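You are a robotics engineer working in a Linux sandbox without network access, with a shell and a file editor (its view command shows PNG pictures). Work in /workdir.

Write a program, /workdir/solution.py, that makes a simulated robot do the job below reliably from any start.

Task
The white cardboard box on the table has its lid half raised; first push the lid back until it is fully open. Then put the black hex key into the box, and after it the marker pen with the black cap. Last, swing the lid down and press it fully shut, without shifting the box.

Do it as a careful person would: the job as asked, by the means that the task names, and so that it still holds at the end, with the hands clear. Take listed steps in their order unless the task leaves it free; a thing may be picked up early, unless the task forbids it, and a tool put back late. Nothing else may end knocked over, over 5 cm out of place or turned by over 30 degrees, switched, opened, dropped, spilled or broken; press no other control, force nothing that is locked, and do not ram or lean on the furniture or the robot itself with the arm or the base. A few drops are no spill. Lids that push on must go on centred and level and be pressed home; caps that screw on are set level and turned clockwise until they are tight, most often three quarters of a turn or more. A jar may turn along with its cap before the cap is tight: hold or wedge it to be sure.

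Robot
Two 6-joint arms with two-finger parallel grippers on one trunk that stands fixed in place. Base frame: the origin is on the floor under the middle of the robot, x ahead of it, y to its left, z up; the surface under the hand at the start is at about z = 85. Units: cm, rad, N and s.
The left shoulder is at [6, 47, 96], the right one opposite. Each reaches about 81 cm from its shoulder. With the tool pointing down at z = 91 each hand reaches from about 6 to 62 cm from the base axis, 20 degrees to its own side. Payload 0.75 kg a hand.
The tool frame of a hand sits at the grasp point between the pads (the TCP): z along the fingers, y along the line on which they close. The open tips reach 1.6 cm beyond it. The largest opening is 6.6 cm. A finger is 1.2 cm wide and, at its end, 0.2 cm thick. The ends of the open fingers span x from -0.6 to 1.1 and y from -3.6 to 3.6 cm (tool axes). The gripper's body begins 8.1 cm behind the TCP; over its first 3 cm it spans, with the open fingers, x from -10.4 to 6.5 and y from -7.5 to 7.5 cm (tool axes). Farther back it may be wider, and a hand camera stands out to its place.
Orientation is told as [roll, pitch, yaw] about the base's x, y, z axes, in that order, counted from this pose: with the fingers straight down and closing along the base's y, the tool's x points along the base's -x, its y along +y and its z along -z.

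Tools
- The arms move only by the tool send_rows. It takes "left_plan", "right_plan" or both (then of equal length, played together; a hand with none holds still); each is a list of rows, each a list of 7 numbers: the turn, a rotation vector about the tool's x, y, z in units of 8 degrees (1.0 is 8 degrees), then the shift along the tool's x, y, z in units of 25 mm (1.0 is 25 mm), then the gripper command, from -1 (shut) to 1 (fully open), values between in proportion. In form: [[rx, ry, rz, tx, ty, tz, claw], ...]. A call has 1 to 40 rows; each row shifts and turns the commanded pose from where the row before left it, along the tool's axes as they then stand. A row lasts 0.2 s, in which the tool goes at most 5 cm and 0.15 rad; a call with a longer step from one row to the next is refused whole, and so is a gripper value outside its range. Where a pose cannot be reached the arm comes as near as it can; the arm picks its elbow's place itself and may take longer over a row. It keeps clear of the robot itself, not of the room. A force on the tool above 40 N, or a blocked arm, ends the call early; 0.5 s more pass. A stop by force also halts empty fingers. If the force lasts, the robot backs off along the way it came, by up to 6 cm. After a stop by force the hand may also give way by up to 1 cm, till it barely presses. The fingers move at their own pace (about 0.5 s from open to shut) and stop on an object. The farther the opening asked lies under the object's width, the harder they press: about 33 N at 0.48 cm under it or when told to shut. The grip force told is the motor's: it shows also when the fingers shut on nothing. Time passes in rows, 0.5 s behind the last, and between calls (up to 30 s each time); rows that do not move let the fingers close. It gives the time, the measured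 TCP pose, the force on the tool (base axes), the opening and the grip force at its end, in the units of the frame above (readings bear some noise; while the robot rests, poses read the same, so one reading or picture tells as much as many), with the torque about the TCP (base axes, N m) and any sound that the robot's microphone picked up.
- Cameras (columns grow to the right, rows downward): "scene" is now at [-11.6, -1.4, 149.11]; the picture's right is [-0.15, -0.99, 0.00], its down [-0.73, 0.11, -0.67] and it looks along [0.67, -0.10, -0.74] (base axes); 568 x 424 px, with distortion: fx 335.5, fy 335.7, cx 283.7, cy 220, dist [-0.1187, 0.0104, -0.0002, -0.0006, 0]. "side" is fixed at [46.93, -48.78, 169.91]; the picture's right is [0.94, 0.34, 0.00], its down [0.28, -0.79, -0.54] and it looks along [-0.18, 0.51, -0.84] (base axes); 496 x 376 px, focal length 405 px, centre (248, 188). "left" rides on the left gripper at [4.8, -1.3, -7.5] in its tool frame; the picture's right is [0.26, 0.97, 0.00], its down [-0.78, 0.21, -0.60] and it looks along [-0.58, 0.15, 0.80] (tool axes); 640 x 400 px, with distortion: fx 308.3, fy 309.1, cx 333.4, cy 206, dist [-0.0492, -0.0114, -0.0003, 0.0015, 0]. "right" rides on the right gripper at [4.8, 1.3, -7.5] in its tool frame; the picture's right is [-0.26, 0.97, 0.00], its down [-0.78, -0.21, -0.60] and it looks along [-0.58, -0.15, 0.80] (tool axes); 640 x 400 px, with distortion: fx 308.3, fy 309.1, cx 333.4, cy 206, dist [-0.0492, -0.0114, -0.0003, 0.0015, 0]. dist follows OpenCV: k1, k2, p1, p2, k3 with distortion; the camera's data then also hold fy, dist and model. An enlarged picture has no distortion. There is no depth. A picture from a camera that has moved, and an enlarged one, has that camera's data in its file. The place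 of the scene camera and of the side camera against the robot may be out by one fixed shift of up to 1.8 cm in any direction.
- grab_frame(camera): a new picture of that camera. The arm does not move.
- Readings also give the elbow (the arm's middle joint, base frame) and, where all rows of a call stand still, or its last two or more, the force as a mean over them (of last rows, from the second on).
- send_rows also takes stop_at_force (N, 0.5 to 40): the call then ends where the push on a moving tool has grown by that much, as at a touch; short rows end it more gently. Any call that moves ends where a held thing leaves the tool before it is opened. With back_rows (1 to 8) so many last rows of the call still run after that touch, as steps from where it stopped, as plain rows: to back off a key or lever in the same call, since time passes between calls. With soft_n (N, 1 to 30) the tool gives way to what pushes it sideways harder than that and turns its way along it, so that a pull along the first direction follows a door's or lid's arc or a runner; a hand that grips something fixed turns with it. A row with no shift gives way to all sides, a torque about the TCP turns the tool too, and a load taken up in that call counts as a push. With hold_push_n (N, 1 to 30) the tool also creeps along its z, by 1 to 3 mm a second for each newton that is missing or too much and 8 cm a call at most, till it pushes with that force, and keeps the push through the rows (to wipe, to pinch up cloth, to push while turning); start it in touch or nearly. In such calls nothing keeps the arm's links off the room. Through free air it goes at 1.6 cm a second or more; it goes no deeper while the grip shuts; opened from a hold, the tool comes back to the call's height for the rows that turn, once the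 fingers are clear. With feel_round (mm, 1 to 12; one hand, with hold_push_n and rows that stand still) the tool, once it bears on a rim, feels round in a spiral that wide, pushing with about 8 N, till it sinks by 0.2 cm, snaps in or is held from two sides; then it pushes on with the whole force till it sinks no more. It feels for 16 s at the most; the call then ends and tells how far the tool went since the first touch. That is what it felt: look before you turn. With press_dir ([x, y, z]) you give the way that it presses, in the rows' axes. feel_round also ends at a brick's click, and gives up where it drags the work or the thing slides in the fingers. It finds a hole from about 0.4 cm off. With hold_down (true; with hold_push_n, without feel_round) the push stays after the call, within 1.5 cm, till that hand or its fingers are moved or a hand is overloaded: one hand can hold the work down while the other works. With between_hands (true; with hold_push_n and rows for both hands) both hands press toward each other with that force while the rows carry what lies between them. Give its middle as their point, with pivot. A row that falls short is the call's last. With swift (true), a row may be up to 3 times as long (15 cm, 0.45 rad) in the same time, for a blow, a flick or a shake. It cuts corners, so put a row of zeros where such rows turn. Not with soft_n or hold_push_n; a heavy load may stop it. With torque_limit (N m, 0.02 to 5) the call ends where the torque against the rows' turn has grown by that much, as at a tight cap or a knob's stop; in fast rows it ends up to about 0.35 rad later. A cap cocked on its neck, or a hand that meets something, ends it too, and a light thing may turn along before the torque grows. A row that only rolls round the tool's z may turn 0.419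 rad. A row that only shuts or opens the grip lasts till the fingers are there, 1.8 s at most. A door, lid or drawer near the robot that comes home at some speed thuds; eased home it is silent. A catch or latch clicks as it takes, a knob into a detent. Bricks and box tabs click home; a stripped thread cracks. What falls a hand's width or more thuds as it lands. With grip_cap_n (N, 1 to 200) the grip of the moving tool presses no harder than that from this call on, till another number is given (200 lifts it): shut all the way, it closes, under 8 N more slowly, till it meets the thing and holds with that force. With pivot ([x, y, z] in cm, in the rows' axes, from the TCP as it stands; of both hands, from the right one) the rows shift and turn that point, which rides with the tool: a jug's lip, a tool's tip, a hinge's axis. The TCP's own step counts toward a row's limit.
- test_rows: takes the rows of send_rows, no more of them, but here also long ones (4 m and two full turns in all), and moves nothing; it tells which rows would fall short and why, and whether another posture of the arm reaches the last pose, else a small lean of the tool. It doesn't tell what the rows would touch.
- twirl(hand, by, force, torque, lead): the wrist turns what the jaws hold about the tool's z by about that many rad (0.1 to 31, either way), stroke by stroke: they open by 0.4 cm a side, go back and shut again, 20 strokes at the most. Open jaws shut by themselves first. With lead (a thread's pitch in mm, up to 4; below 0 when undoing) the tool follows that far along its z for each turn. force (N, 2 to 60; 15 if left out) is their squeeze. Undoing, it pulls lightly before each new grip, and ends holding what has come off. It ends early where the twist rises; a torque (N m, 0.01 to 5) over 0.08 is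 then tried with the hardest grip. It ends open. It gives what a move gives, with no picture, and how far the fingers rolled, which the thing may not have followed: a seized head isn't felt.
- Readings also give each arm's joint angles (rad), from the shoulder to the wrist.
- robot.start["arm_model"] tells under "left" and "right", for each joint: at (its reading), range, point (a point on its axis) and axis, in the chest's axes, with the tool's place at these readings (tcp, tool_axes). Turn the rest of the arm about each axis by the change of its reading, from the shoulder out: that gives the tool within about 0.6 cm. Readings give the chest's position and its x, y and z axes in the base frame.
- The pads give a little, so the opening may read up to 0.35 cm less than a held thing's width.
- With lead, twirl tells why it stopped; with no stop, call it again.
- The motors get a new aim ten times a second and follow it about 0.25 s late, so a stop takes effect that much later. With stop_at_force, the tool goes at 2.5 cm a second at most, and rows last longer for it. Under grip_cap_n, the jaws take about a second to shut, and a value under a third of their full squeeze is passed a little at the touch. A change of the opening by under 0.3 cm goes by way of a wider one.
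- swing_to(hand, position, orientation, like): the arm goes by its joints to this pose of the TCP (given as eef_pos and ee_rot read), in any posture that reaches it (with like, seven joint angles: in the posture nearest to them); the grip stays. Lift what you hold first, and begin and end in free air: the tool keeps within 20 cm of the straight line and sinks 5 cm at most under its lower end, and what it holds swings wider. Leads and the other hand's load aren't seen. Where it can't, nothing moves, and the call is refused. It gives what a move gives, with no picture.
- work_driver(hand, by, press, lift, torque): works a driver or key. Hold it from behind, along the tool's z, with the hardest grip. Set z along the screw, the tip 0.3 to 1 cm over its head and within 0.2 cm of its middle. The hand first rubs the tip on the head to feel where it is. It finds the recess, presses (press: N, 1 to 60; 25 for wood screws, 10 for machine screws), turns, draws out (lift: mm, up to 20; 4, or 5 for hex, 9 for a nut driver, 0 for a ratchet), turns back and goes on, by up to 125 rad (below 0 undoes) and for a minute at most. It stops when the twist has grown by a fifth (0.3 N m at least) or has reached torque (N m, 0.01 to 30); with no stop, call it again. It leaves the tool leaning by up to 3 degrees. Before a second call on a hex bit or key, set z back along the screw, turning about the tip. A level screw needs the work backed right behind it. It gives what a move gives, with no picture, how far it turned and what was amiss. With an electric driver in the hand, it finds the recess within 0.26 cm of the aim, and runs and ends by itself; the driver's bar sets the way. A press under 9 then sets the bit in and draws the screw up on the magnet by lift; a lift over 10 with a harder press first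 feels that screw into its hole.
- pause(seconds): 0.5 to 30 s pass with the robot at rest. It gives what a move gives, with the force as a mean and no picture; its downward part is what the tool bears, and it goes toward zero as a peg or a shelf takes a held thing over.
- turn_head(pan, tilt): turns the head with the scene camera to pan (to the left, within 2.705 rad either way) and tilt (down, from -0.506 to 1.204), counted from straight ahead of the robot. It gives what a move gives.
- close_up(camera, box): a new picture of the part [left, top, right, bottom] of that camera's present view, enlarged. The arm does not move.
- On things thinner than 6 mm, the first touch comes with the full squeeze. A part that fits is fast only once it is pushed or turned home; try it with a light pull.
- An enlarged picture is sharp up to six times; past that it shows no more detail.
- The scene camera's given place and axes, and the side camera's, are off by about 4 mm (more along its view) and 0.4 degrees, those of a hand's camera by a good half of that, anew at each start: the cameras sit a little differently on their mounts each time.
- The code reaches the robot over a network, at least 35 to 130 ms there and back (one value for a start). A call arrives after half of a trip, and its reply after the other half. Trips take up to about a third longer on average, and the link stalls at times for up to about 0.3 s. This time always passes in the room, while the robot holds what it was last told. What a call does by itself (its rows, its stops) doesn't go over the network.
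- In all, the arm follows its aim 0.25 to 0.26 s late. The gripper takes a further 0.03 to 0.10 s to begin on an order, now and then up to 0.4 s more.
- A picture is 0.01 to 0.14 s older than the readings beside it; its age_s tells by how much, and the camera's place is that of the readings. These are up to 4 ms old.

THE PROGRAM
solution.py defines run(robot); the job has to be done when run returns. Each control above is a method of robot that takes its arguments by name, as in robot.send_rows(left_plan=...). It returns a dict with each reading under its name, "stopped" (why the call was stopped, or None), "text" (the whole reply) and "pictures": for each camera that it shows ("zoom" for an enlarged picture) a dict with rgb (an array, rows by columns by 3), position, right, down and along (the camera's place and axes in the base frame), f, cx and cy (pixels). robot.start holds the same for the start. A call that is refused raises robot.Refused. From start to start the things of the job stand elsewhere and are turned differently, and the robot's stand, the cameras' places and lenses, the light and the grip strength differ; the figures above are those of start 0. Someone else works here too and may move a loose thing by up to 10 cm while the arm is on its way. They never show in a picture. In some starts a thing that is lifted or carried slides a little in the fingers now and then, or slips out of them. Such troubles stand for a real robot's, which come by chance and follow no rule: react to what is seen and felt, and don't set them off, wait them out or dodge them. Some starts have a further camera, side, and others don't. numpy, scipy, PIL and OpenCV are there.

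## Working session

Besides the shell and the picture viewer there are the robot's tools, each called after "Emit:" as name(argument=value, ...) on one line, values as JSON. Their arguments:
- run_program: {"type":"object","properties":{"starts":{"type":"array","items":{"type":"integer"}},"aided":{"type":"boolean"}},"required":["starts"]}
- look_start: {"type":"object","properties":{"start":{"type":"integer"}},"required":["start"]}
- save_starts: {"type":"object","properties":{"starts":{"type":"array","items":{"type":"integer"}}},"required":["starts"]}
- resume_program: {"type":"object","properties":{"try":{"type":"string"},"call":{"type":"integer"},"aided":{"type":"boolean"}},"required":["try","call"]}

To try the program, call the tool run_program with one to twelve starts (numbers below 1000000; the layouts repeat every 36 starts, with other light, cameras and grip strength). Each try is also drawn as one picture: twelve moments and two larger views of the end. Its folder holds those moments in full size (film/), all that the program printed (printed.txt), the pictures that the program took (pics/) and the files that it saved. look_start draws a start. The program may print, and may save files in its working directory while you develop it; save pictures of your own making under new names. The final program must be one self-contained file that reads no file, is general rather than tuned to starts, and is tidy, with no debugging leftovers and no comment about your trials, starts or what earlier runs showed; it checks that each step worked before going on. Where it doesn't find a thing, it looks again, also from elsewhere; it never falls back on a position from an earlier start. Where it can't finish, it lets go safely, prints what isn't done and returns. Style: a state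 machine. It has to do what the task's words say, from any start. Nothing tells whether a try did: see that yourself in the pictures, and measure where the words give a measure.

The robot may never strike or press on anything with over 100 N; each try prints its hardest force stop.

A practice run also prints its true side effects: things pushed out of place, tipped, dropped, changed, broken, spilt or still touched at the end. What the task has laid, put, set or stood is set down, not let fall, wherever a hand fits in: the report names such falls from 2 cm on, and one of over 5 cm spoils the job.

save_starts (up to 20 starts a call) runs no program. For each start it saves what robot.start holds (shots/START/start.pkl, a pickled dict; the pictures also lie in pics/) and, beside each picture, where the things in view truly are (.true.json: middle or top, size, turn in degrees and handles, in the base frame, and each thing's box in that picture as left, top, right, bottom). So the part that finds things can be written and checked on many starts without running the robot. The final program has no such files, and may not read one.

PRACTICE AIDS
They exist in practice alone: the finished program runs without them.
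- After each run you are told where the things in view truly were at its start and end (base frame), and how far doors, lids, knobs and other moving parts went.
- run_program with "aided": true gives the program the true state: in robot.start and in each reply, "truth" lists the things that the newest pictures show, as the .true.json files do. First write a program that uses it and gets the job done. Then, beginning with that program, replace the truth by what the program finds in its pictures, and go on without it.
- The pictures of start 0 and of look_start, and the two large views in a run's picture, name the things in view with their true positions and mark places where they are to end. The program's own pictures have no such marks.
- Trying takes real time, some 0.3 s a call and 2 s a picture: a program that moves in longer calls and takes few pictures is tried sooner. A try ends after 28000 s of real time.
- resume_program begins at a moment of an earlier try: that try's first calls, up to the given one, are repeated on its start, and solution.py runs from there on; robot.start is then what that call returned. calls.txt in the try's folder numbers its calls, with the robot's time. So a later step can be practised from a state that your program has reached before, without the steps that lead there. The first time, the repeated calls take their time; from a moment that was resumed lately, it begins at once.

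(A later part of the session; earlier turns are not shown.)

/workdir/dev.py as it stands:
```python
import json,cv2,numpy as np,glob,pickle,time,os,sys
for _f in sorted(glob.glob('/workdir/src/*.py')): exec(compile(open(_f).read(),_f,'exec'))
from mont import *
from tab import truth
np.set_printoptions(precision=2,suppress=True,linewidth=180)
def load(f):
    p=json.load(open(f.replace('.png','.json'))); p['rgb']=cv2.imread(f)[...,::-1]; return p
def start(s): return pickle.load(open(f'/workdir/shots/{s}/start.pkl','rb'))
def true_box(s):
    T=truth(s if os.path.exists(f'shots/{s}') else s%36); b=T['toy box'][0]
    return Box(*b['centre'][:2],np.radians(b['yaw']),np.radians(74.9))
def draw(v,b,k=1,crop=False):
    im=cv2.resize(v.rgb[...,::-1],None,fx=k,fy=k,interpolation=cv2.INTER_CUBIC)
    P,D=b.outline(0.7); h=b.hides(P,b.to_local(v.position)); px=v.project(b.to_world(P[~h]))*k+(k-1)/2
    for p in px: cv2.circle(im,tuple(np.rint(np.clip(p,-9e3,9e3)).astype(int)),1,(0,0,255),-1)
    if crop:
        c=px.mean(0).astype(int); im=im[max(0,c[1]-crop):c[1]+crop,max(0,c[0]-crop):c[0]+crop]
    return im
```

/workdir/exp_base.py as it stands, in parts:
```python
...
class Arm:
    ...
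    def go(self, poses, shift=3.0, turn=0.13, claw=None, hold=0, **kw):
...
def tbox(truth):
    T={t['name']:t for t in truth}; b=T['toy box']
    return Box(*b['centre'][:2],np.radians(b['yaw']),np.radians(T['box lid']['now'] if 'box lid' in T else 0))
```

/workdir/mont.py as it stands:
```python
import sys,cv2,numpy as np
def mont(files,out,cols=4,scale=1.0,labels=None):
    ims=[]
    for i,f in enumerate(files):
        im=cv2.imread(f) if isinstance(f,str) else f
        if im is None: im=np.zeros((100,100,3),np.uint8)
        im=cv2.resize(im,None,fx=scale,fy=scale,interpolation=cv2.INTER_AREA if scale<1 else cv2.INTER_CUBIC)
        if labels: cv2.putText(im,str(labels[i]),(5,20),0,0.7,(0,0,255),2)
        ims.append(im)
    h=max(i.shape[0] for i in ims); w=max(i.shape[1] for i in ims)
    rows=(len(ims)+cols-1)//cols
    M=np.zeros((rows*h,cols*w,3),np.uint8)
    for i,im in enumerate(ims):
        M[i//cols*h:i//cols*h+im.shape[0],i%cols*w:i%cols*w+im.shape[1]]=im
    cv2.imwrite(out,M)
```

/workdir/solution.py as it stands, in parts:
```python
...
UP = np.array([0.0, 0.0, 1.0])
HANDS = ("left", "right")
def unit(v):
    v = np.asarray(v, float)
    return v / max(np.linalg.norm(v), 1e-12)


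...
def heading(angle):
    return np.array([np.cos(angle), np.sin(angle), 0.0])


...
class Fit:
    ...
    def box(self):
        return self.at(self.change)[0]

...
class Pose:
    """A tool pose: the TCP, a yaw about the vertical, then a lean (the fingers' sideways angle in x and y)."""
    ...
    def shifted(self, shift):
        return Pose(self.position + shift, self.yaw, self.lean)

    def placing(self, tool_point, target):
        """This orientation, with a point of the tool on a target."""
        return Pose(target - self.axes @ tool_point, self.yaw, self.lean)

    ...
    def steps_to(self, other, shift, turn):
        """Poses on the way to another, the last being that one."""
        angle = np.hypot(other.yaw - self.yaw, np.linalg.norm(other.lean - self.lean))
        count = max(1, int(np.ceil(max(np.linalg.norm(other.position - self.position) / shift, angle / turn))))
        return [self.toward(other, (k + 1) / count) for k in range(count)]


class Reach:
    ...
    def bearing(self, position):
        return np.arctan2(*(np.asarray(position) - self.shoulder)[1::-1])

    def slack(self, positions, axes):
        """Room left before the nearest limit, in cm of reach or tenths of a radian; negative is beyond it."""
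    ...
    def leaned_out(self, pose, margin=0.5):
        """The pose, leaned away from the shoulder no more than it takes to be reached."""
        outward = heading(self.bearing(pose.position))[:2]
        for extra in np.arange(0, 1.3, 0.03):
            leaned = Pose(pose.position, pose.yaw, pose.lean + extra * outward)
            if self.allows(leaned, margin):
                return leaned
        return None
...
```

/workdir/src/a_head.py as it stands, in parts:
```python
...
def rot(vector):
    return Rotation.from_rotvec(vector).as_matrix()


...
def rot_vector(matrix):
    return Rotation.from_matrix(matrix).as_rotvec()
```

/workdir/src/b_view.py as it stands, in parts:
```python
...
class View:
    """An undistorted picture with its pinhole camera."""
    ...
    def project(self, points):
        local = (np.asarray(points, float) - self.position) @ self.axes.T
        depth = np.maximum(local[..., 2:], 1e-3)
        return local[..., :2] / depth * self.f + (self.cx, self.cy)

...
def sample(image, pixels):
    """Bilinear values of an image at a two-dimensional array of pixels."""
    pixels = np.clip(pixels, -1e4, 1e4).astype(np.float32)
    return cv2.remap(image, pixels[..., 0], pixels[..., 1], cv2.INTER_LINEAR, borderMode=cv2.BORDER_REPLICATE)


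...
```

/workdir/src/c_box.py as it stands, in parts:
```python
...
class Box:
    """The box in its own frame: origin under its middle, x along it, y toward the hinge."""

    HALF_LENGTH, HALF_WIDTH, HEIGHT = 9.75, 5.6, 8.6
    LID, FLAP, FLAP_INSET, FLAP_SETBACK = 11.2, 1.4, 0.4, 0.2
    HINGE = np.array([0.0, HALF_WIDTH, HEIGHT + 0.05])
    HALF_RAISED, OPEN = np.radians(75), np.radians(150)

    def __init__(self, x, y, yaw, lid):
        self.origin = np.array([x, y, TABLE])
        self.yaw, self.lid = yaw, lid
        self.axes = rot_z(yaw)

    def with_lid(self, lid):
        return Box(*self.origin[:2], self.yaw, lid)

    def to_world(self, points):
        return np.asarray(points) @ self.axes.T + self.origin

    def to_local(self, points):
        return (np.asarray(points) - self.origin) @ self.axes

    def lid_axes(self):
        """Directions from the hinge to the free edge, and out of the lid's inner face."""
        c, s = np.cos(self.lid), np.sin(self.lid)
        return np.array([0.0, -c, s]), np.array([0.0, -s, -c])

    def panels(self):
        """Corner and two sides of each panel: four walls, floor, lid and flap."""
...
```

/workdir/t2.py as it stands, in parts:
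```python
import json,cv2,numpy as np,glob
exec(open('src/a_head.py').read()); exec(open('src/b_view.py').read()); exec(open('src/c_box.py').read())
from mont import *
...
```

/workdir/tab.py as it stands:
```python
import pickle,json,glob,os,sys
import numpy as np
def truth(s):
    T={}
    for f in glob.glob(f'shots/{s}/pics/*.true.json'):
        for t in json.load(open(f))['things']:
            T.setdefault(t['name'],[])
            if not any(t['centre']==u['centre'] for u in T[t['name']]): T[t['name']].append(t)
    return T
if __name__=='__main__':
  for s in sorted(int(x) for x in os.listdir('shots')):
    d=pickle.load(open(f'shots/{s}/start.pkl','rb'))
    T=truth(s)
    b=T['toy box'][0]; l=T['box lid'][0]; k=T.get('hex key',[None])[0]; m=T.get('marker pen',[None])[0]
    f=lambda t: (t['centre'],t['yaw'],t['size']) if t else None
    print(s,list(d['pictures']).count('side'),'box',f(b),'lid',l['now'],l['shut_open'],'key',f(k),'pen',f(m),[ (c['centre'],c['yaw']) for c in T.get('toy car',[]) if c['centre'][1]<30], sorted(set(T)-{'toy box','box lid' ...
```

Emit:
run_program(starts=[14])

```text
start 14: the program ran to its end; ended at 25 s after 16 calls; force stops 0; side effects: none; picture: runs/007_start14/film.png
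truly, at the start (base frame, cm): box lid middle [41.7, 16.8, 99.7], turned to 74.9 degrees (shut 0.0, open 150.0); hex key middle [44.1, -7.4, 85.2], turned 138.0 degrees; toy box middle [44.7, 14.2, 89.3], turned 49.0 degrees; marker pen middle [38.6, -28.2, 85.9], turned -66.0 degrees; front left wheel middle [42.3, 37.5, 87.8], turned to 0.1 degrees (shut 0.0, open 360.0); car roof middle [48.2, 41.1, 93.3], turned -90.0 degrees; toy car middle [46.9, 41.2, 90.4], turned -90.0 degrees; rear left wheel middle [52.2, 37.4, 89.4], turned to 0.1 degrees (shut 0.0, open 360.0); direction switch middle [66.6, -61.5, 103.9], slid to -0.5 (shut -0.5, open 0.5); front left wheel middle [58.5, 37.5, 90.5], turned to 0.3 degrees (shut 0.0, open 360.0); parts tray middle [58.2, -60.0, 86.2], turned -92.0 degrees; front left wheel middle [39.4, 51.3, 87.8], turned to 0.1 degrees (shut 0.0, open 360.0); car roof middle [64.3, 41.1, 95.9], turned -90.0 degrees; car roof middle [45.4, 54.9, 93.3], turned -91.0 degrees; cordless screwdriver middle [68.5, -61.5, 97.5], turned -90.0 degrees
truly, at the end (base frame, cm): box lid middle [41.7, 16.8, 99.7], turned to 74.9 degrees (shut 0.0, open 150.0); hex key middle [44.1, -7.4, 85.2], turned 138.0 degrees; toy box middle [44.7, 14.2, 89.3], turned 49.0 degrees; marker pen middle [38.6, -28.2, 85.9], turned -66.0 degrees; car roof middle [45.4, 54.9, 93.3], turned -91.0 degrees; front left wheel middle [39.4, 51.3, 87.8], turned to 0.1 degrees (shut 0.0, open 360.0); car roof middle [48.2, 41.1, 93.3], turned -90.0 degrees; toy car middle [44.1, 54.9, 90.4], turned -91.0 degrees; front left wheel middle [42.3, 37.5, 87.8], turned to 0.1 degrees (shut 0.0, open 360.0); toy car middle [46.9, 41.2, 90.4], turned -90.0 degrees; rear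 left wheel middle [49.3, 51.2, 89.4], turned to 0.1 degrees (shut 0.0, open 360.0); rear left wheel middle [52.2, 37.4, 89.4], turned to 0.1 degrees (shut 0.0, open 360.0); front left wheel middle [55.6, 51.1, 90.5], turned to 0.3 degrees (shut 0.0, open 360.0); car roof middle [61.5, 54.7, 95.9], turned -91.0 degrees; front left wheel middle [58.5, 37.5, 90.5], turned to 0.3 degrees (shut 0.0, open 360.0); toy car middle [60.2, 54.7, 93.0], turned -91.0 degrees
truly, parts that move: box lid turns from 0 (shut) to 150 (open) degrees: 74.9 at the start, 74.9 to 74.9 on the way, 74.9 at the end; front left wheel turns from 0 (shut) to 360 (open) degrees: 0.1 at the start, 0.1 to 0.1 on the way, 0.1 at the end; rear left wheel turns from 0 (shut) to 360 (open) degrees: 0.1 at the start, 0.1 to 0.1 on the way, 0.1 at the end; direction switch slides from -5 (shut) to 5 (open) mm: -5 at the start, -5 to -5 on the way, -5 at the end; front left wheel turns from 0 (shut) to 360 (open) degrees: 0.3 at the start, 0.3 to 0.3 on the way, 0.3 at the end; front left wheel turns from 0 (shut) to 360 (open) degrees: 0.1 at the start, 0.1 to 0.1 on the way, 0.1 at the end; rear left wheel turns from 0 (shut) to 360 (open) degrees: 0.1 at the start, 0.1 to 0.1 on the way, 0.1 at the end; rear left wheel turns from 0 (shut) to 360 (open) degrees: 0.1 at the start, 0.1 to 0.1 on the way, 0.1 at the end
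[-1. -0. -0.]
[-1. -0. -0.]
[ 0. -1. -0.]
[ 0. -1. -0.]
[ 1.  0. -0.]
[ 1.  0. -0.]
```

```bash
cd /workdir; cat > t7.py <<'E'
from dev import *
L=pickle.load(open('runs/007_start14/log.pkl','rb')); ims=[]
for i in (0,1,2,5):
    e=L[i]; v=View(e['pic']); p,R=e['pose']; S=30
    a,z=np.meshgrid(np.arange(-12,12,1/S),np.arange(-17,4,1/S))
    pts=np.stack([0*a,a,z] if i!=2 else [a,0*a,z],-1)@R.T+p
    im=sample(v.rgb[...,::-1].copy(),v.project(pts)); im=(255*(im/255.)**0.55).astype('uint8')
    for k in range(-12,13):
        cv2.line(im,((k+12)*S,0),((k+12)*S,999),(0,0,255) if k%5==0 else (0,200,255),1)
    for k in range(-17,5):
        cv2.line(im,(0,(k+17)*S),(999,(k+17)*S),(0,0,255) if k%5==0 else (0,200,255),1)
    ims.append(im)
mont(ims,'v/a.png',2,1)
E
python3 t7.py
```

```text
(no output)
```

View /workdir/v/a.png

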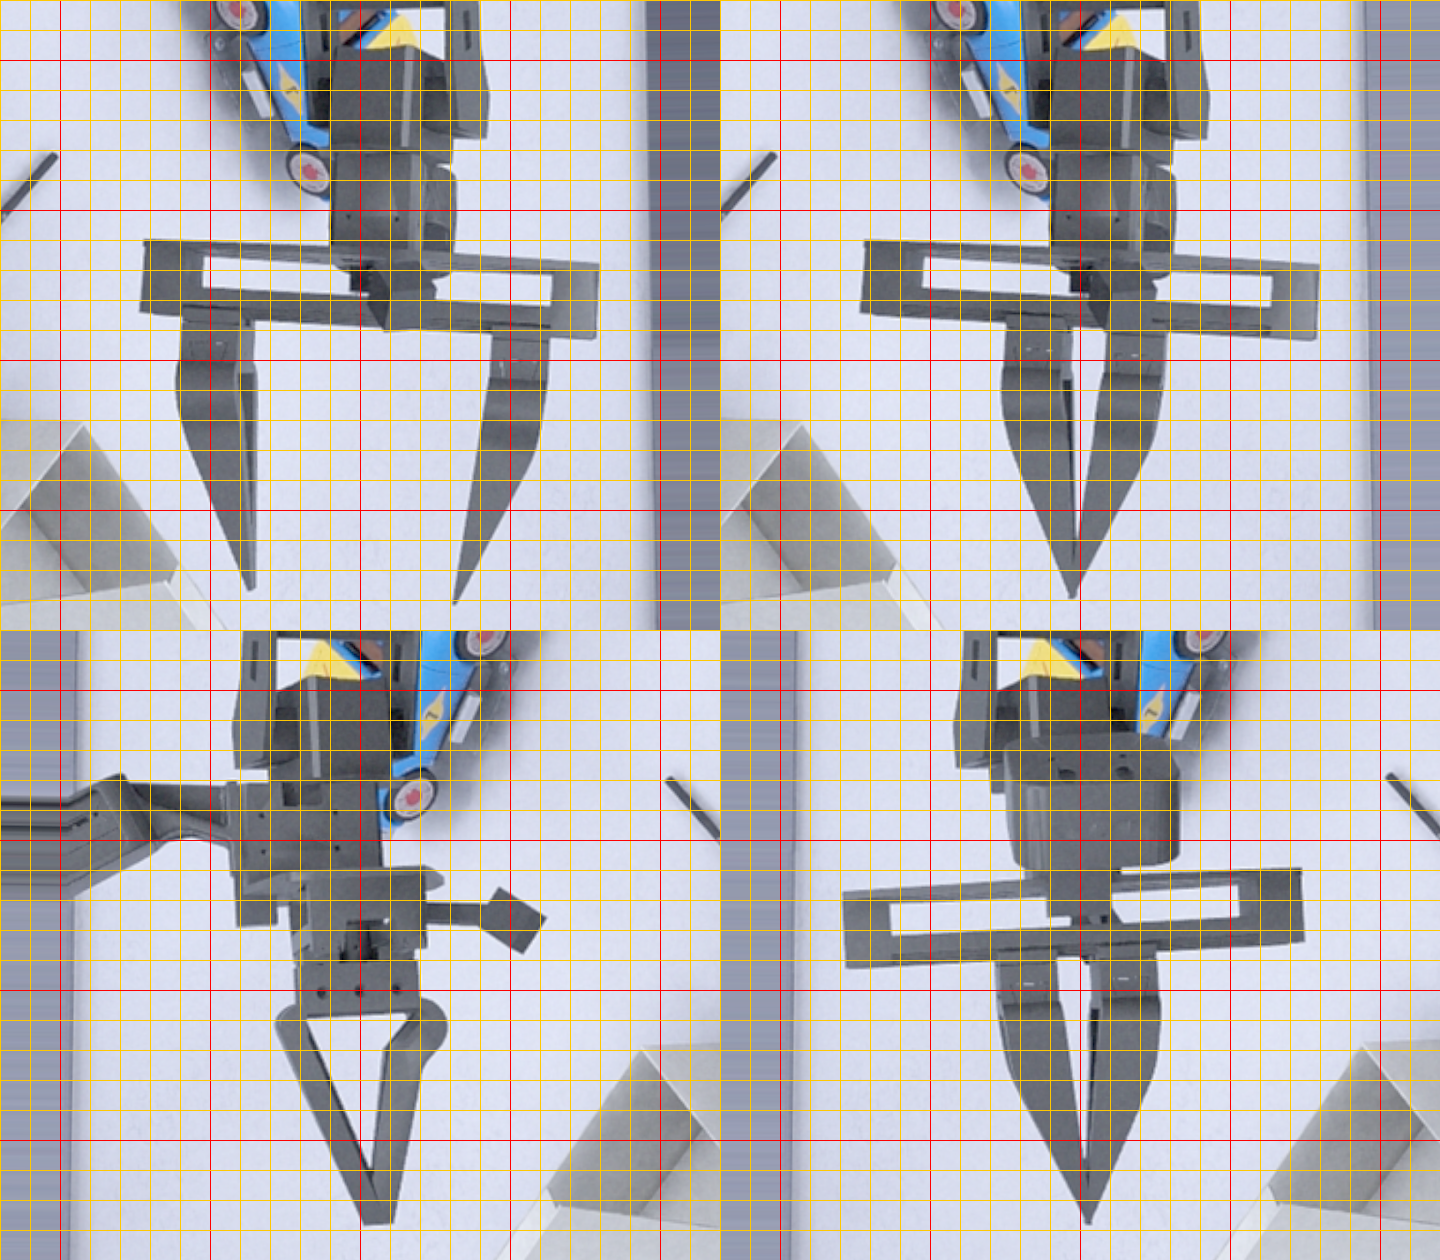

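```bash
cd /workdir
cat > exp3.py <<'E'
def run(robot):
    A={h:Arm(robot,h) for h in HANDS}; log=[]; rng=np.random.default_rng(0)
    for h in HANDS: A[h].go([Pose(A[h].reach.shoulder+(22,0,20),0)])
    for h,P in (('right',(40,-20,97.)),('right',(48,-14,105.)),('left',(44,14,112.))):
        a=A[h]; base=a.reach.leaned_out(Pose(P,0),2.0); out=heading(a.reach.bearing(P)); side=np.cross(UP,out)
        a.go([base.shifted((0,0,3)).shifted(-5*out),base])
        for d in (UP,-out,side):
            x=0
            for st in [.5]*4+[-.3]*10+[.3]*6+[-.8]:
                x+=st; r=a.go([base.shifted(x*d)])
                log.append(dict(hand=h,cmd=(a.cmd.position,a.cmd.axes),r={k:v for k,v in r.items() if k not in('pictures','text')},d=d,x=x,base=base.position))
        a.go([base.shifted((0,0,3)).shifted(-5*out),Pose(a.reach.shoulder+(22,0,20),0)])
    pickle.dump(dict(log=log,model=robot.start['arm_model']),open('log.pkl','wb'))
E
cat src/[a-e]_*.py exp_base.py exp3.py > solution.py
```

```text
(no output)
```

Emit:
run_program(starts=[2])

```text
start 2: the program ran to its end; ended at 168 s after 197 calls; force stops 0; side effects: none; picture: runs/008_start2/film.png
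truly, at the start (base frame, cm): box lid middle [53.9, 14.3, 99.7], turned to 74.9 degrees (shut 0.0, open 150.0); hex key middle [59.6, -7.7, 85.2], turned -152.0 degrees; toy box middle [52.1, 17.8, 89.3], turned -152.0 degrees; marker pen middle [57.1, -23.0, 85.9], turned -82.0 degrees; front left wheel middle [47.3, 37.5, 87.8], turned to 0.1 degrees (shut 0.0, open 360.0); car roof middle [53.2, 41.1, 93.3], turned -90.0 degrees; toy car middle [51.9, 41.2, 90.4], turned -90.0 degrees; rear left wheel middle [57.2, 37.4, 89.4], turned to 0.1 degrees (shut 0.0, open 360.0); front right wheel middle [62.9, -17.7, 89.7], turned to 0.0 degrees (shut 0.0, open 360.0)
truly, at the end (base frame, cm): box lid middle [53.9, 14.3, 99.7], turned to 74.9 degrees (shut 0.0, open 150.0); hex key middle [59.6, -7.7, 85.2], turned -152.0 degrees; toy box middle [52.1, 17.8, 89.3], turned -152.0 degrees; marker pen middle [57.1, -23.0, 85.9], turned -82.0 degrees; car roof middle [50.4, 54.9, 93.3], turned -91.0 degrees; front left wheel middle [44.4, 51.3, 87.8], turned to 0.1 degrees (shut 0.0, open 360.0); car roof middle [53.2, 41.1, 93.3], turned -90.0 degrees; toy car middle [49.1, 54.9, 90.4], turned -91.0 degrees; front left wheel middle [47.3, 37.5, 87.8], turned to 0.1 degrees (shut 0.0, open 360.0); toy car middle [51.9, 41.2, 90.4], turned -90.0 degrees; rear left wheel middle [54.3, 51.2, 89.4], turned to 0.1 degrees (shut 0.0, open 360.0); rear left wheel middle [57.2, 37.4, 89.4], turned to 0.1 degrees (shut 0.0, open 360.0); front left wheel middle [60.6, 51.1, 90.5], turned to 0.3 degrees (shut 0.0, open 360.0); car roof middle [66.5, 54.7, 95.9], turned -91.0 degrees; front left wheel middle [63.5, 37.5, 90.5], turned to 0.3 degrees (shut 0.0, open 360.0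); toy car middle [65.2, 54.7, 93.0], turned -91.0 degrees
truly, parts that move: box lid turns from 0 (shut) to 150 (open) degrees: 74.9 at the start, 74.9 to 74.9 on the way, 74.9 at the end; front left wheel turns from 0 (shut) to 360 (open) degrees: 0.1 at the start, 0.1 to 0.1 on the way, 0.1 at the end; rear left wheel turns from 0 (shut) to 360 (open) degrees: 0.1 at the start, 0.1 to 0.1 on the way, 0.1 at the end; front right wheel turns from 0 (shut) to 360 (open) degrees: 0 at the start, 0 to 0 on the way, 0 at the end; front left wheel turns from 0 (shut) to 360 (open) degrees: 0.1 at the start, 0.1 to 0.1 on the way, 0.1 at the end; front left wheel turns from 0 (shut) to 360 (open) degrees: 0.1 at the start, 0.1 to 0.1 on the way, 0.1 at the end; rear left wheel turns from 0 (shut) to 360 (open) degrees: 0.1 at the start, 0.1 to 0.1 on the way, 0.1 at the end; rear left wheel turns from 0 (shut) to 360 (open) degrees: 0.1 at the start, 0.1 to 0.1 on the way, 0.1 at the end
```

```bash
cd /workdir; cat > t8.py <<'E'
from dev import *
from scipy.optimize import least_squares
def fk(m,q):
    R=np.eye(3); t=np.zeros(3)
    for j in range(7):
        if j==2: continue
        Rj=rot(np.array(m['axis'][j])*(q[j]-m['at'][j])); p=np.array(m['point'][j])
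        t=t+R@(p-Rj@p); R=R@Rj
    return R@np.array(m['tcp'])+t+(0,0,96), R@np.array(m['tool_axes']).T
def ik(m,p,R,q0):
    def f(q):
        a,B=fk(m,q); return np.r_[a-p,20*rot_vector(B@R.T),q[2]]
    return least_squares(f,q0).x
if __name__=='__main__':
  D=pickle.load(open('runs/008_start2/log.pkl','rb'))
  for i,e in enumerate(D['log']):
    if not (i<42 or 63<=i<84): continue
    h=e['hand']; m=D['model'][h]; q=np.array(e['r'][h+'_joint angles']); qc=ik(m,*e['cmd'],q); p=np.array(e['r'][h+'_eef_pos'])
    print(i,'x %.1f got %.2f'%(e['x'],(p-e['base'])@e['d']),'err',p-e['cmd'][0],'lag',np.degrees(q-qc)[[0,1,3,5]].round(1),'qc',np.degrees(qc)[[1,3,5]].round(1),e['r'][h+'_contact_force'])
E
python3 t8.py
```

```text
0 x 0.5 got 0.50 err [-0.23 -0.14  0.  ] lag [-0.2 -0.8  1.1 -0.8] qc [16.  85.1 79. ] [-12.2, -9.7, -5.1]
1 x 1.0 got 0.98 err [-0.16 -0.12 -0.02] lag [-0.2 -0.6  1.  -0.8] qc [15.8 84.3 79.9] [-12.6, -9.5, -5.2]
2 x 1.5 got 1.26 err [-0.2  -0.15 -0.24] lag [-0.2 -0.4  1.2 -0.8] qc [15.6 83.6 80.8] [-10.6, -7.9, -5.8]
3 x 2.0 got 1.76 err [-0.14 -0.11 -0.24] lag [-0.2 -0.3  0.8 -0.6] qc [15.5 82.9 81.7] [-9.2, -7.5, -5.6]
4 x 1.7 got 1.78 err [-0.12 -0.1   0.08] lag [-0.2 -0.4  0.4 -0.1] qc [15.6 83.3 81.1] [0.1, 0.4, 1.1]
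5 x 1.4 got 1.78 err [0.01 0.01 0.38] lag [-0.2 -0.5 -0.1  0. ] qc [15.7 83.8 80.6] [4.3, 3.3, 6.0]
6 x 1.1 got 1.61 err [0.01 0.   0.51] lag [-0.2 -0.6 -0.2  0.1] qc [15.7 84.2 80.1] [3.7, 2.8, 6.9]
7 x 0.8 got 1.36 err [0.05 0.01 0.56] lag [-0.2 -0.7 -0.1  0. ] qc [15.9 84.6 79.5] [3.4, 2.4, 6.7]
8 x 0.5 got 1.14 err [0.04 0.02 0.64] lag [-0.2 -0.8 -0.1  0.1] qc [16.  85.1 79. ] [3.6, 2.7, 5.7]
9 x 0.2 got 0.99 err [0.02 0.02 0.79] lag [-0.2 -0.9 -0.3  0.2] qc [16.1 85.5 78.5] [1.8, 1.6, 7.8]
10 x -0.1 got 0.66 err [ 0.02 -0.01  0.76] lag [-0.2 -0.9 -0.1  0. ] qc [16.2 85.9 78. ] [1.7, 1.2, 6.7]
11 x -0.4 got 0.34 err [0.03 0.01 0.74] lag [-0.2 -0.9 -0.1  0.1] qc [16.3 86.3 77.4] [0.9, 1.9, 6.6]
12 x -0.7 got 0.10 err [0.05 0.03 0.8 ] lag [-0.2 -0.9 -0.3  0.2] qc [16.5 86.7 76.9] [1.6, 1.5, 6.6]
13 x -1.0 got -0.17 err [0.06 0.04 0.83] lag [-0.2 -0.9 -0.4  0.2] qc [16.6 87.1 76.4] [1.7, 1.9, 6.3]
14 x -0.7 got -0.20 err [0.05 0.03 0.5 ] lag [-0.2 -0.8  0.1 -0.3] qc [16.5 86.7 76.9] [0.7, 0.8, 3.0]
15 x -0.4 got -0.21 err [-0.02 -0.05  0.19] lag [-0.2 -0.6  0.5 -0.5] qc [16.3 86.3 77.4] [-4.0, -3.0, -2.3]
16 x -0.1 got -0.17 err [-0.12 -0.11 -0.07] lag [-0.2 -0.4  0.8 -0.5] qc [16.2 85.9 78. ] [-10.9, -8.2, -6.0]
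17 x 0.2 got -0.02 err [-0.17 -0.18 -0.22] lag [-0.2 -0.3  0.8 -0.5] qc [16.1 85.5 78.5] [-10.2, -6.8, -6.2]
18 x 0.5 got 0.08 err [-0.23 -0.22 -0.42] lag [-0.2 -0.1  1.1 -0.6] qc [16.  85.1 79. ] [-8.1, -6.2, -6.2]
19 x 0.8 got 0.36 err [-0.19 -0.17 -0.44] lag [-0.2 -0.   1.  -0.5] qc [15.9 84.6 79.5] [-7.1, -5.2, -7.0]
20 x -0.0 got 0.27 err [-0.06 -0.05  0.27] lag [-0.2 -0.3  0.   0.1] qc [16.2 85.7 78.1] [6.3, 4.7, 5.1]
21 x 0.5 got 0.47 err [ 0.04  0.   -0.35] lag [-0.2  0.5 -0.2  0. ] qc [15.2 87.1 77.7] [11.5, 9.0, 3.3]
22 x 1.0 got 0.87 err [ 0.1   0.08 -0.86] lag [-0.2  1.4 -0.4  0.2] qc [14.3 88.5 77.3] [15.6, 12.6, 1.6]
23 x 1.5 got 1.39 err [ 0.1   0.04 -0.84] lag [-0.2  1.4 -0.2  0.2] qc [13.3 89.9 76.8] [15.2, 11.7, 1.4]
24 x 2.0 got 1.93 err [ 0.07  0.03 -0.87] lag [-0.2  1.3 -0.2  0. ] qc [12.4 91.2 76.4] [14.3, 12.4, 1.1]
25 x 1.7 got 1.94 err [-0.18 -0.16 -0.86] lag [-0.2  0.7  0.6 -0.2] qc [13.  90.4 76.7] [-0.8, -1.0, -6.6]
26 x 1.4 got 1.63 err [-0.15 -0.18 -0.51] lag [-0.2  0.2  0.8 -0.4] qc [13.5 89.6 76.9] [-6.3, -4.0, -6.3]
27 x 1.1 got 1.32 err [-0.17 -0.15 -0.13] lag [-0.2 -0.4  0.8 -0.5] qc [14.1 88.8 77.2] [-9.9, -7.5, -5.6]
28 x 0.8 got 1.05 err [-0.17 -0.18  0.26] lag [-0.2 -1.   1.  -0.5] qc [14.6 88.  77.4] [-13.7, -10.3, -5.4]
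29 x 0.5 got 0.68 err [-0.12 -0.14  0.23] lag [-0.2 -0.8  0.8 -0.5] qc [15.2 87.1 77.7] [-13.6, -10.7, -5.2]
30 x 0.2 got 0.40 err [-0.13 -0.15  0.2 ] lag [-0.2 -0.9  0.9 -0.7] qc [15.8 86.3 77.9] [-13.4, -11.0, -4.1]
31 x -0.1 got 0.07 err [-0.12 -0.13  0.23] lag [-0.2 -0.8  0.8 -0.5] qc [16.3 85.5 78.2] [-13.2, -10.7, -5.9]
32 x -0.4 got -0.22 err [-0.12 -0.13  0.18] lag [-0.2 -0.8  0.9 -0.6] qc [16.9 84.6 78.5] [-13.0, -11.2, -5.0]
33 x -0.7 got -0.51 err [-0.14 -0.13  0.25] lag [-0.2 -0.8  0.8 -0.5] qc [17.5 83.7 78.8] [-14.1, -12.0, -5.5]
34 x -1.0 got -0.78 err [-0.15 -0.16  0.29] lag [-0.2 -1.   0.8 -0.5] qc [18.1 82.9 79.1] [-13.4, -12.4, -4.8]
35 x -0.7 got -0.79 err [0.08 0.03 0.29] lag [-0.2 -0.3 -0.  -0.2] qc [17.5 83.7 78.8] [1.6, 0.3, 3.5]
36 x -0.4 got -0.43 err [ 0.03  0.01 -0.13] lag [-0.2  0.3 -0.1  0.1] qc [16.9 84.6 78.5] [9.1, 6.8, 3.8]
37 x -0.1 got -0.19 err [ 0.06  0.07 -0.5 ] lag [-0.2  0.8 -0.3  0.1] qc [16.3 85.5 78.2] [12.8, 9.3, 2.8]
38 x 0.2 got 0.13 err [ 0.06  0.04 -0.98] lag [-0.2  1.3 -0.1 -0. ] qc [15.8 86.3 77.9] [15.1, 12.8, 1.2]
39 x 0.5 got 0.42 err [ 0.07  0.04 -0.91] lag [-0.2  1.3 -0.2  0.1] qc [15.2 87.1 77.7] [16.1, 12.6, 1.2]
40 x 0.8 got 0.76 err [ 0.04  0.02 -0.94] lag [-0.2  1.3  0.  -0.1] qc [14.6 88.  77.4] [15.1, 11.6, 1.7]
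41 x -0.0 got 0.19 err [-0.16 -0.11 -0.18] lag [-0.2 -0.2  0.8 -0.4] qc [16.2 85.7 78.1] [-8.7, -8.1, -6.6]
63 x 0.5 got 0.84 err [ 0.07 -0.25  0.34] lag [-0.5 -0.5  0.2 -0.1] qc [31.  46.5 92.2] [-20.9, -16.2, -11.8]
64 x 1.0 got 1.23 err [-0.01 -0.3   0.23] lag [-0.5 -0.7  0.6 -0.2] qc [31.4 44.8 93.5] [-19.4, -17.0, -12.5]
65 x 1.5 got 1.89 err [-0.05 -0.3   0.39] lag [-0.5 -0.7  0.5 -0.1] qc [31.8 43.1 94.8] [-21.1, -17.2, -12.6]
66 x 2.0 got 2.45 err [-0.02 -0.29  0.45] lag [-0.5 -0.7  0.3 -0.1] qc [32.3 41.3 96.1] [-22.1, -18.3, -14.1]
67 x 1.7 got 2.20 err [ 0.04 -0.24  0.5 ] lag [-0.5 -0.4 -0.4  0.4] qc [32.  42.4 95.3] [6.0, 3.9, 8.5]
68 x 1.4 got 1.96 err [ 0.12 -0.19  0.56] lag [-0.5 -0.1 -1.   0.7] qc [31.7 43.5 94.5] [6.1, 4.2, 8.8]
69 x 1.1 got 1.16 err [ 0.12 -0.1   0.06] lag [-0.3  0.2 -0.4  0.3] qc [31.5 44.5 93.7] [10.6, 7.1, 9.0]
70 x 0.8 got 0.64 err [ 0.13 -0.09 -0.16] lag [-0.3  0.4 -0.4  0.3] qc [31.2 45.5 93. ] [11.7, 9.4, 9.1]
71 x 0.5 got 0.20 err [ 0.17 -0.09 -0.3 ] lag [-0.3  0.6 -0.5  0.5] qc [31.  46.5 92.2] [13.7, 10.5, 10.0]
72 x 0.2 got -0.25 err [ 0.2  -0.02 -0.45] lag [-0.3  0.8 -0.5  0.4] qc [30.8 47.4 91.5] [15.5, 9.8, 9.3]
73 x -0.1 got -0.84 err [ 0.17 -0.02 -0.74] lag [-0.3  1.  -0.3  0.3] qc [30.6 48.3 90.8] [17.7, 13.2, 8.1]
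74 x -0.4 got -1.15 err [ 0.15  0.07 -0.75] lag [-0.3  1.2 -0.6  0.4] qc [30.4 49.2 90.1] [17.1, 13.6, 9.3]
75 x -0.7 got -1.80 err [ 0.12  0.03 -1.1 ] lag [-0.3  1.2 -0.1  0.3] qc [30.3 50.  89.4] [20.7, 16.4, 9.2]
76 x -1.0 got -1.98 err [ 0.16  0.11 -0.98] lag [-0.3  1.4 -0.5  0.4] qc [30.1 50.8 88.7] [19.5, 14.4, 8.5]
77 x -0.7 got -1.97 err [ 0.11  0.07 -1.27] lag [-0.3  1.2  0.3 -0.1] qc [30.3 50.  89.4] [-6.3, -4.8, -8.8]
78 x -0.4 got -1.52 err [ 0.11  0.05 -1.12] lag [-0.3  1.1  0.2 -0.1] qc [30.4 49.2 90.1] [-6.8, -6.1, -9.4]
79 x -0.1 got -1.25 err [ 0.06  0.01 -1.15] lag [-0.3  0.9  0.6 -0.3] qc [30.6 48.3 90.8] [-7.1, -5.9, -9.4]
80 x 0.2 got -0.63 err [ 0.05  0.03 -0.83] lag [-0.3  0.7  0.4 -0.1] qc [30.8 47.4 91.5] [-10.5, -8.4, -10.7]
81 x 0.5 got -0.13 err [ 0.04  0.02 -0.63] lag [-0.3  0.5  0.3 -0.2] qc [31.  46.5 92.2] [-11.6, -9.5, -9.5]
82 x 0.8 got 0.11 err [ 0.   -0.04 -0.69] lag [-0.3  0.3  0.8 -0.4] qc [31.2 45.5 93. ] [-12.0, -8.5, -9.9]
83 x -0.0 got -0.52 err [ 0.11  0.03 -0.52] lag [-0.3  0.8 -0.4  0.3] qc [30.7 48.  91. ] [15.5, 11.2, 8.6]
```

```bash
cd /workdir
python3 - <<'E'
s=open('src/c_box.py').read()
s=s.replace("LID, FLAP, FLAP_INSET, FLAP_SETBACK = 11.2, 1.4, 0.4, 0.2","LID, FLAP, FLAP_INSET, FLAP_SETBACK = 11.1, 1.5, 0.6, 0.15")
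s+='''
    def gaps(self, centres, radii, panels=slice(None)):
        """How far each ball (world frame) is from the nearest of these panels."""
        local = self.to_local(centres)
        nearest = np.full(local.shape[:-1], np.inf)
        for corner, first, second in self.panels()[panels]:
            sizes = np.array([np.linalg.norm(first), np.linalg.norm(second), 0.0])
            inside = (local - corner) @ np.array([unit(first), unit(second), unit(np.cross(first, second))]).T
            beyond = inside - np.clip(inside, 0, sizes)
            nearest = np.minimum(nearest, np.einsum("...i,...i", beyond, beyond))
        return np.sqrt(nearest) - radii - 0.05
'''
s=s.replace("    HALF_RAISED, OPEN","    BODY, COVER = slice(0, 5), slice(5, 7)\n    HALF_RAISED, OPEN")
open('src/c_box.py','w').write(s)
E
cat > src/f_shape.py <<'E'
TIP = np.array([0.2, 0.0, 1.6])
FULL_OPENING = 6.6
CAMERA_AT = {"left": np.array([4.8, -1.3, -7.5]), "right": np.array([4.8, 1.3, -7.5])}


def finger_balls(opening, side):
    """Balls (x, y, z, radius) that fill one finger, in the tool frame."""
    # Sections along z: least and greatest x, inner and outer face from the pad's plane.
    sections = np.array([(-7.5, -2.1, 2.1, 0.5, 2.7), (-5.0, -2.85, 2.95, 0.45, 2.7),
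                         (-3.3, -2.2, 2.4, 0.3, 2.4), (1.6, -0.35, 0.75, 0.0, 0.2)])
    balls = []
    for z in (1.48, 1.2, 0.9, 0.5, 0.1, -0.4, -1.0, -1.7, -2.5, -3.3, -4.2, -5.0, -5.9, -6.8):
        low, high, inner, outer = (np.interp(z, sections[:, 0], sections[:, k]) for k in range(1, 5))
        radius = min((outer - inner) / 2, 0.6)
        for y in {inner + radius, outer - radius} if outer - inner > 1.3 else {(inner + outer) / 2}:
            for x in np.linspace(low + radius, high - radius, 3 if z > -2 else 4):
                balls.append((x, side * (opening / 2 + y), z, radius))
    return np.array(balls)


def body_balls():
    """Balls that fill the rail, the cameras and the wrist, in the tool frame."""
    rail = [(x, y, -8.4, 0.8) for x in (-1.5, 0, 1.5) for y in np.linspace(-6.8, 6.8, 13)]
    rail += [(x, y, -9.5, 0.8) for x in (-1.6, 1.6) for y in np.linspace(-6.8, 6.8, 7)]
    cameras = [(5.2, y, -8.6, 1.25) for y in (-1.3, 1.3)] + [(3.2, 0, -8.7, 1.2), (-3.3, 0, -9.6, 1.4)]
    cameras += [(-5.3, 0, -11.5, 1.8), (-8.0, -0.8, -11.3, 2.5), (-8.0, 0.8, -11.3, 2.5), (-9.6, 0, -10.0, 1.2)]
    wrist = [(-1.0, 0, -11.8, 2.8), (-0.5, 0, -15.5, 3.6), (0, 0, -19.5, 3.8)]
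    return np.array(rail + cameras + wrist)


def hand_balls(opening):
    return np.vstack([finger_balls(opening, -1), finger_balls(opening, 1), body_balls()])
E
cat >> exp_base.py <<'E'
def follow(a, poses, piece=2.0, log=None, bias=np.zeros(3)):
    """poses are true poses; bias = true - read"""
    last=a.pose.shifted(bias); seq=[]
    for p in poses: seq+=last.steps_to(p,0.7,0.06); last=p
    n=max(1,int(piece/0.7))
    for i in range(0,len(seq),n):
        off=np.clip(a.cmd.position-a.pose.position,-2,2)
        r=a.go([p.shifted(off-bias) for p in seq[i:i+n]])
        if log: log(r,seq[min(i+n,len(seq))-1])
def settle(a,p,bias=np.zeros(3),tol=.15):
    for k in range(6):
        e=p.position-bias-a.pose.position
        if np.linalg.norm(e)<tol: break
        a.go([Pose(a.cmd.position+e,p.yaw,p.lean)])
def poke(box,pose,u,r,side):
    out,inner=box.lid_axes(); n=box.axes@inner*side
    p=pose.placing(TIP,box.to_world(Box.HINGE+(u,0,0)+r*out))
    B=hand_balls(0); offs=np.arange(6,-.01,-.05)
    g=box.gaps(p.to_world(B[:,:3])[None]+offs[:,None,None]*n,B[:,3],Box.COVER).min(axis=1)
    k=np.argmax(g<=0) if (g<=0).any() else -1
    return p.shifted(offs[k]*n),n
E
cat > exp4.py <<'E'
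def run(robot):
    A={h:Arm(robot,h) for h in HANDS}; box=tbox(robot.start['truth']); F=open('out.txt','w'); d=np.radians; pics=[]
    for h in HANDS: A[h].go([Pose(A[h].reach.shoulder+(22,0,20),0)])
    sv=View(robot.grab_frame(camera='scene')['pictures']['scene'])
    def snap():
        c=sv.project(box.origin+(0,0,10)); g=robot.close_up(camera='scene',box=[int(c[0]-85),int(c[1]-64),int(c[0]+85),int(c[1]+64)])
        pics.append(dict(pic=g['pictures']['zoom'],truth=g['truth']))
    def log(r,p):
        T={t['name']:t for t in r['truth']}; b=T['toy box']
        print('want',box.to_local(p.to_world(TIP))-Box.HINGE,'err',a.pose.position+bias-p.position,'lid',T['box lid']['now'],'box',b['centre'],b['yaw'],b['tilt'],'F',r['left_contact_force'],[l for l in r['text'].split('\n') if 'sound' in l or 'click' in l or 'heard' in l],file=F,flush=True)
    a=A['left']; bias=np.array([-.2,.5,.3]); u=-4
    ori=Pose((0,0,0),d(-18),0.22*heading(d(-50))[:2])
    path=[poke(box.with_lid(d(x)),ori,u,np.interp(x,[75,150],[9.5,8]),1) for x in range(75,151,5)]
    p0=path[0][0].shifted(2*path[0][1]); print([round(float(a.reach.slack(p.position,p.axes)),1) for p,n in path],file=F)
    a.go([p0.shifted((-3,0,6))],claw=-1); follow(a,[p0],4,log,bias); settle(a,p0,bias)
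    follow(a,[p for p,n in path],1.5,log,bias); snap()
    pe,n=path[-1]
    for k in (.4,.8,1.2): follow(a,[pe.shifted(-k*n)],1.5,log,bias)
    snap()
    follow(a,[pe.shifted(4*n)],1.5,log,bias)
    for k in range(2): log(robot.pause(seconds=15),pe)
    snap()
    print('HOOK',file=F)
    ori=Pose((0,0,0),d(-108),0.3*heading(d(-108))[:2]+0.0*heading(d(-18))[:2]); u=-6.5
    hp=np.array([.2,3.3,-0.2]); hp[1]*=np.sign(ori.axes[:,1]@box.axes[:,1])
    def hook(x,back=0):
        b=box.with_lid(d(x)); return ori.placing(hp,b.to_world(Box.HINGE+(u,back,0)+Box.LID*b.lid_axes()[0]))
    path=[hook(x) for x in range(150,69,-5)]; print([round(float(a.reach.slack(p.position,p.axes)),1) for p in path],file=F)
    a.go([a.reach.leaned_out(hook(150,1.5).shifted((-2,0,6)))],claw=1); follow(a,[hook(150,1.5)],3,log,bias); settle(a,hook(150,1.5),bias); snap()
    pics.append(dict(pic=robot.grab_frame(camera='left')['pictures']['left'])); robot.grab_frame(camera='scene')
    follow(a,path,1.5,log,bias); snap()
    follow(a,[hook(70,1.5),hook(70,1.5).shifted((0,0,5))],3,log,bias)
    print('SHUT',file=F)
    ori=Pose((0,0,0),d(-18),0.1*heading(d(-50))[:2]); u=-1
    path=[poke(box.with_lid(d(x)),ori,u,np.interp(x,[0,75],[9.8,9.]),-1) for x in range(70,-1,-5)]
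    p0=path[0][0].shifted(2*path[0][1]); a.go([a.reach.leaned_out(p0.shifted((0,0,6)))],claw=-1); follow(a,[p0],3,log,bias)
    follow(a,[p for p,n in path],1.0,log,bias); snap()
    for k in range(6):
        r=a.go([a.cmd.shifted((0,0,-.3))]); log(r,path[-1][0])
    snap(); follow(a,[path[-1][0].shifted((0,0,8))],3,log,bias); log(robot.pause(seconds=10),p0); snap()
    pickle.dump(pics,open('log.pkl','wb'))
E
cat src/[a-f]_*.py exp_base.py exp4.py > solution.py
```

```text
(no output)
```

Emit:
run_program(starts=[0], aided=true)

```text
start 0: the program ran to its end; ended at 264 s after 209 calls; force stops 0; side effects: none; picture: runs/009_start0/film.png
truly, at the start (base frame, cm): box lid middle [47.6, 6.4, 99.7], turned to 74.9 degrees (shut 0.0, open 150.0); hex key middle [40.9, -12.8, 85.2], turned -81.0 degrees; toy box middle [43.9, 7.6, 89.3], turned -108.0 degrees; marker pen middle [36.3, -25.8, 85.9], turned -60.0 degrees; car roof middle [38.2, 36.1, 93.3], turned -90.0 degrees; front left wheel middle [32.3, 32.5, 87.8], turned to 0.1 degrees (shut 0.0, open 360.0); front right wheel middle [47.9, -22.7, 89.7], turned to 0.0 degrees (shut 0.0, open 360.0); car roof middle [54.7, -19.4, 94.1], turned -35.0 degrees; rear left wheel middle [42.2, 32.4, 89.4], turned to 0.1 degrees (shut 0.0, open 360.0); toy car middle [36.9, 36.1, 90.4], turned -90.0 degrees; rear right wheel middle [53.6, -14.5, 89.7], turned to 0.0 degrees (shut 0.0, open 360.0); toy car middle [53.7, -20.8, 91.5], turned -35.0 degrees; front left wheel middle [48.5, 32.5, 90.5], turned to 0.3 degrees (shut 0.0, open 360.0); front left wheel middle [53.9, -26.9, 89.7], turned to 0.0 degrees (shut 0.0, open 360.0); car roof middle [54.3, 36.1, 95.9], turned -90.0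 degrees; toy car middle [53.0, 36.1, 93.0], turned -90.0 degrees
truly, at the end (base frame, cm): box lid middle [54.0, 4.2, 96.9], turned to 150.0 degrees (shut 0.0, open 150.0); hex key middle [40.9, -12.8, 85.2], turned -81.0 degrees; toy box middle [43.7, 7.7, 89.3], turned -108.0 degrees; marker pen middle [36.3, -25.8, 85.9], turned -60.0 degrees; front left wheel middle [32.3, 32.5, 87.8], turned to 0.1 degrees (shut 0.0, open 360.0); car roof middle [38.2, 36.1, 93.3], turned -90.0 degrees; toy car middle [36.9, 36.1, 90.4], turned -90.0 degrees; front left wheel middle [29.4, 46.3, 87.8], turned to 0.1 degrees (shut 0.0, open 360.0); rear left wheel middle [42.2, 32.4, 89.4], turned to 0.1 degrees (shut 0.0, open 360.0); direction switch middle [56.5, -66.5, 103.9], slid to -0.5 (shut -0.5, open 0.5); car roof middle [50.9, -42.1, 85.3], turned -80.0 degrees; car roof middle [35.4, 49.9, 93.3], turned -91.0 degrees; start button middle [56.9, -48.5, 88.7], slid to -0.0 (shut 0.0, open 0.3); toy car middle [34.1, 49.9, 90.4], turned -91.0 degrees; rear left wheel middle [39.3, 46.2, 89.4], turned to 0.1 degrees (shut 0.0, open 360.0); stop button middle [56.9, -54.5, 88.7], slid to -0.0 (shut 0.0, open 0.3)
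truly, parts that move: box lid turns from 0 (shut) to 150 (open) degrees: 74.9 at the start, 74.9 to 150 on the way, 150 at the end; front left wheel turns from 0 (shut) to 360 (open) degrees: 0.1 at the start, 0.1 to 0.1 on the way, 0.1 at the end; front right wheel turns from 0 (shut) to 360 (open) degrees: 0 at the start, 0 to 0 on the way, 0 at the end; rear left wheel turns from 0 (shut) to 360 (open) degrees: 0.1 at the start, 0.1 to 0.1 on the way, 0.1 at the end; rear right wheel turns from 0 (shut) to 360 (open) degrees: 0 at the start, 0 to 0 on the way, 0 at the end; front left wheel turns from 0 (shut) to 360 (open) degrees: 0.3 at the start, 0.3 to 0.3 on the way, 0.3 at the end; front left wheel turns from 0 (shut) to 360 (open) degrees: 0 at the start, 0 to 0 on the way, 0 at the end; front left wheel turns from 0 (shut) to 360 (open) degrees: 0.1 at the start, 0.1 to 0.1 on the way, 0.1 at the end
```

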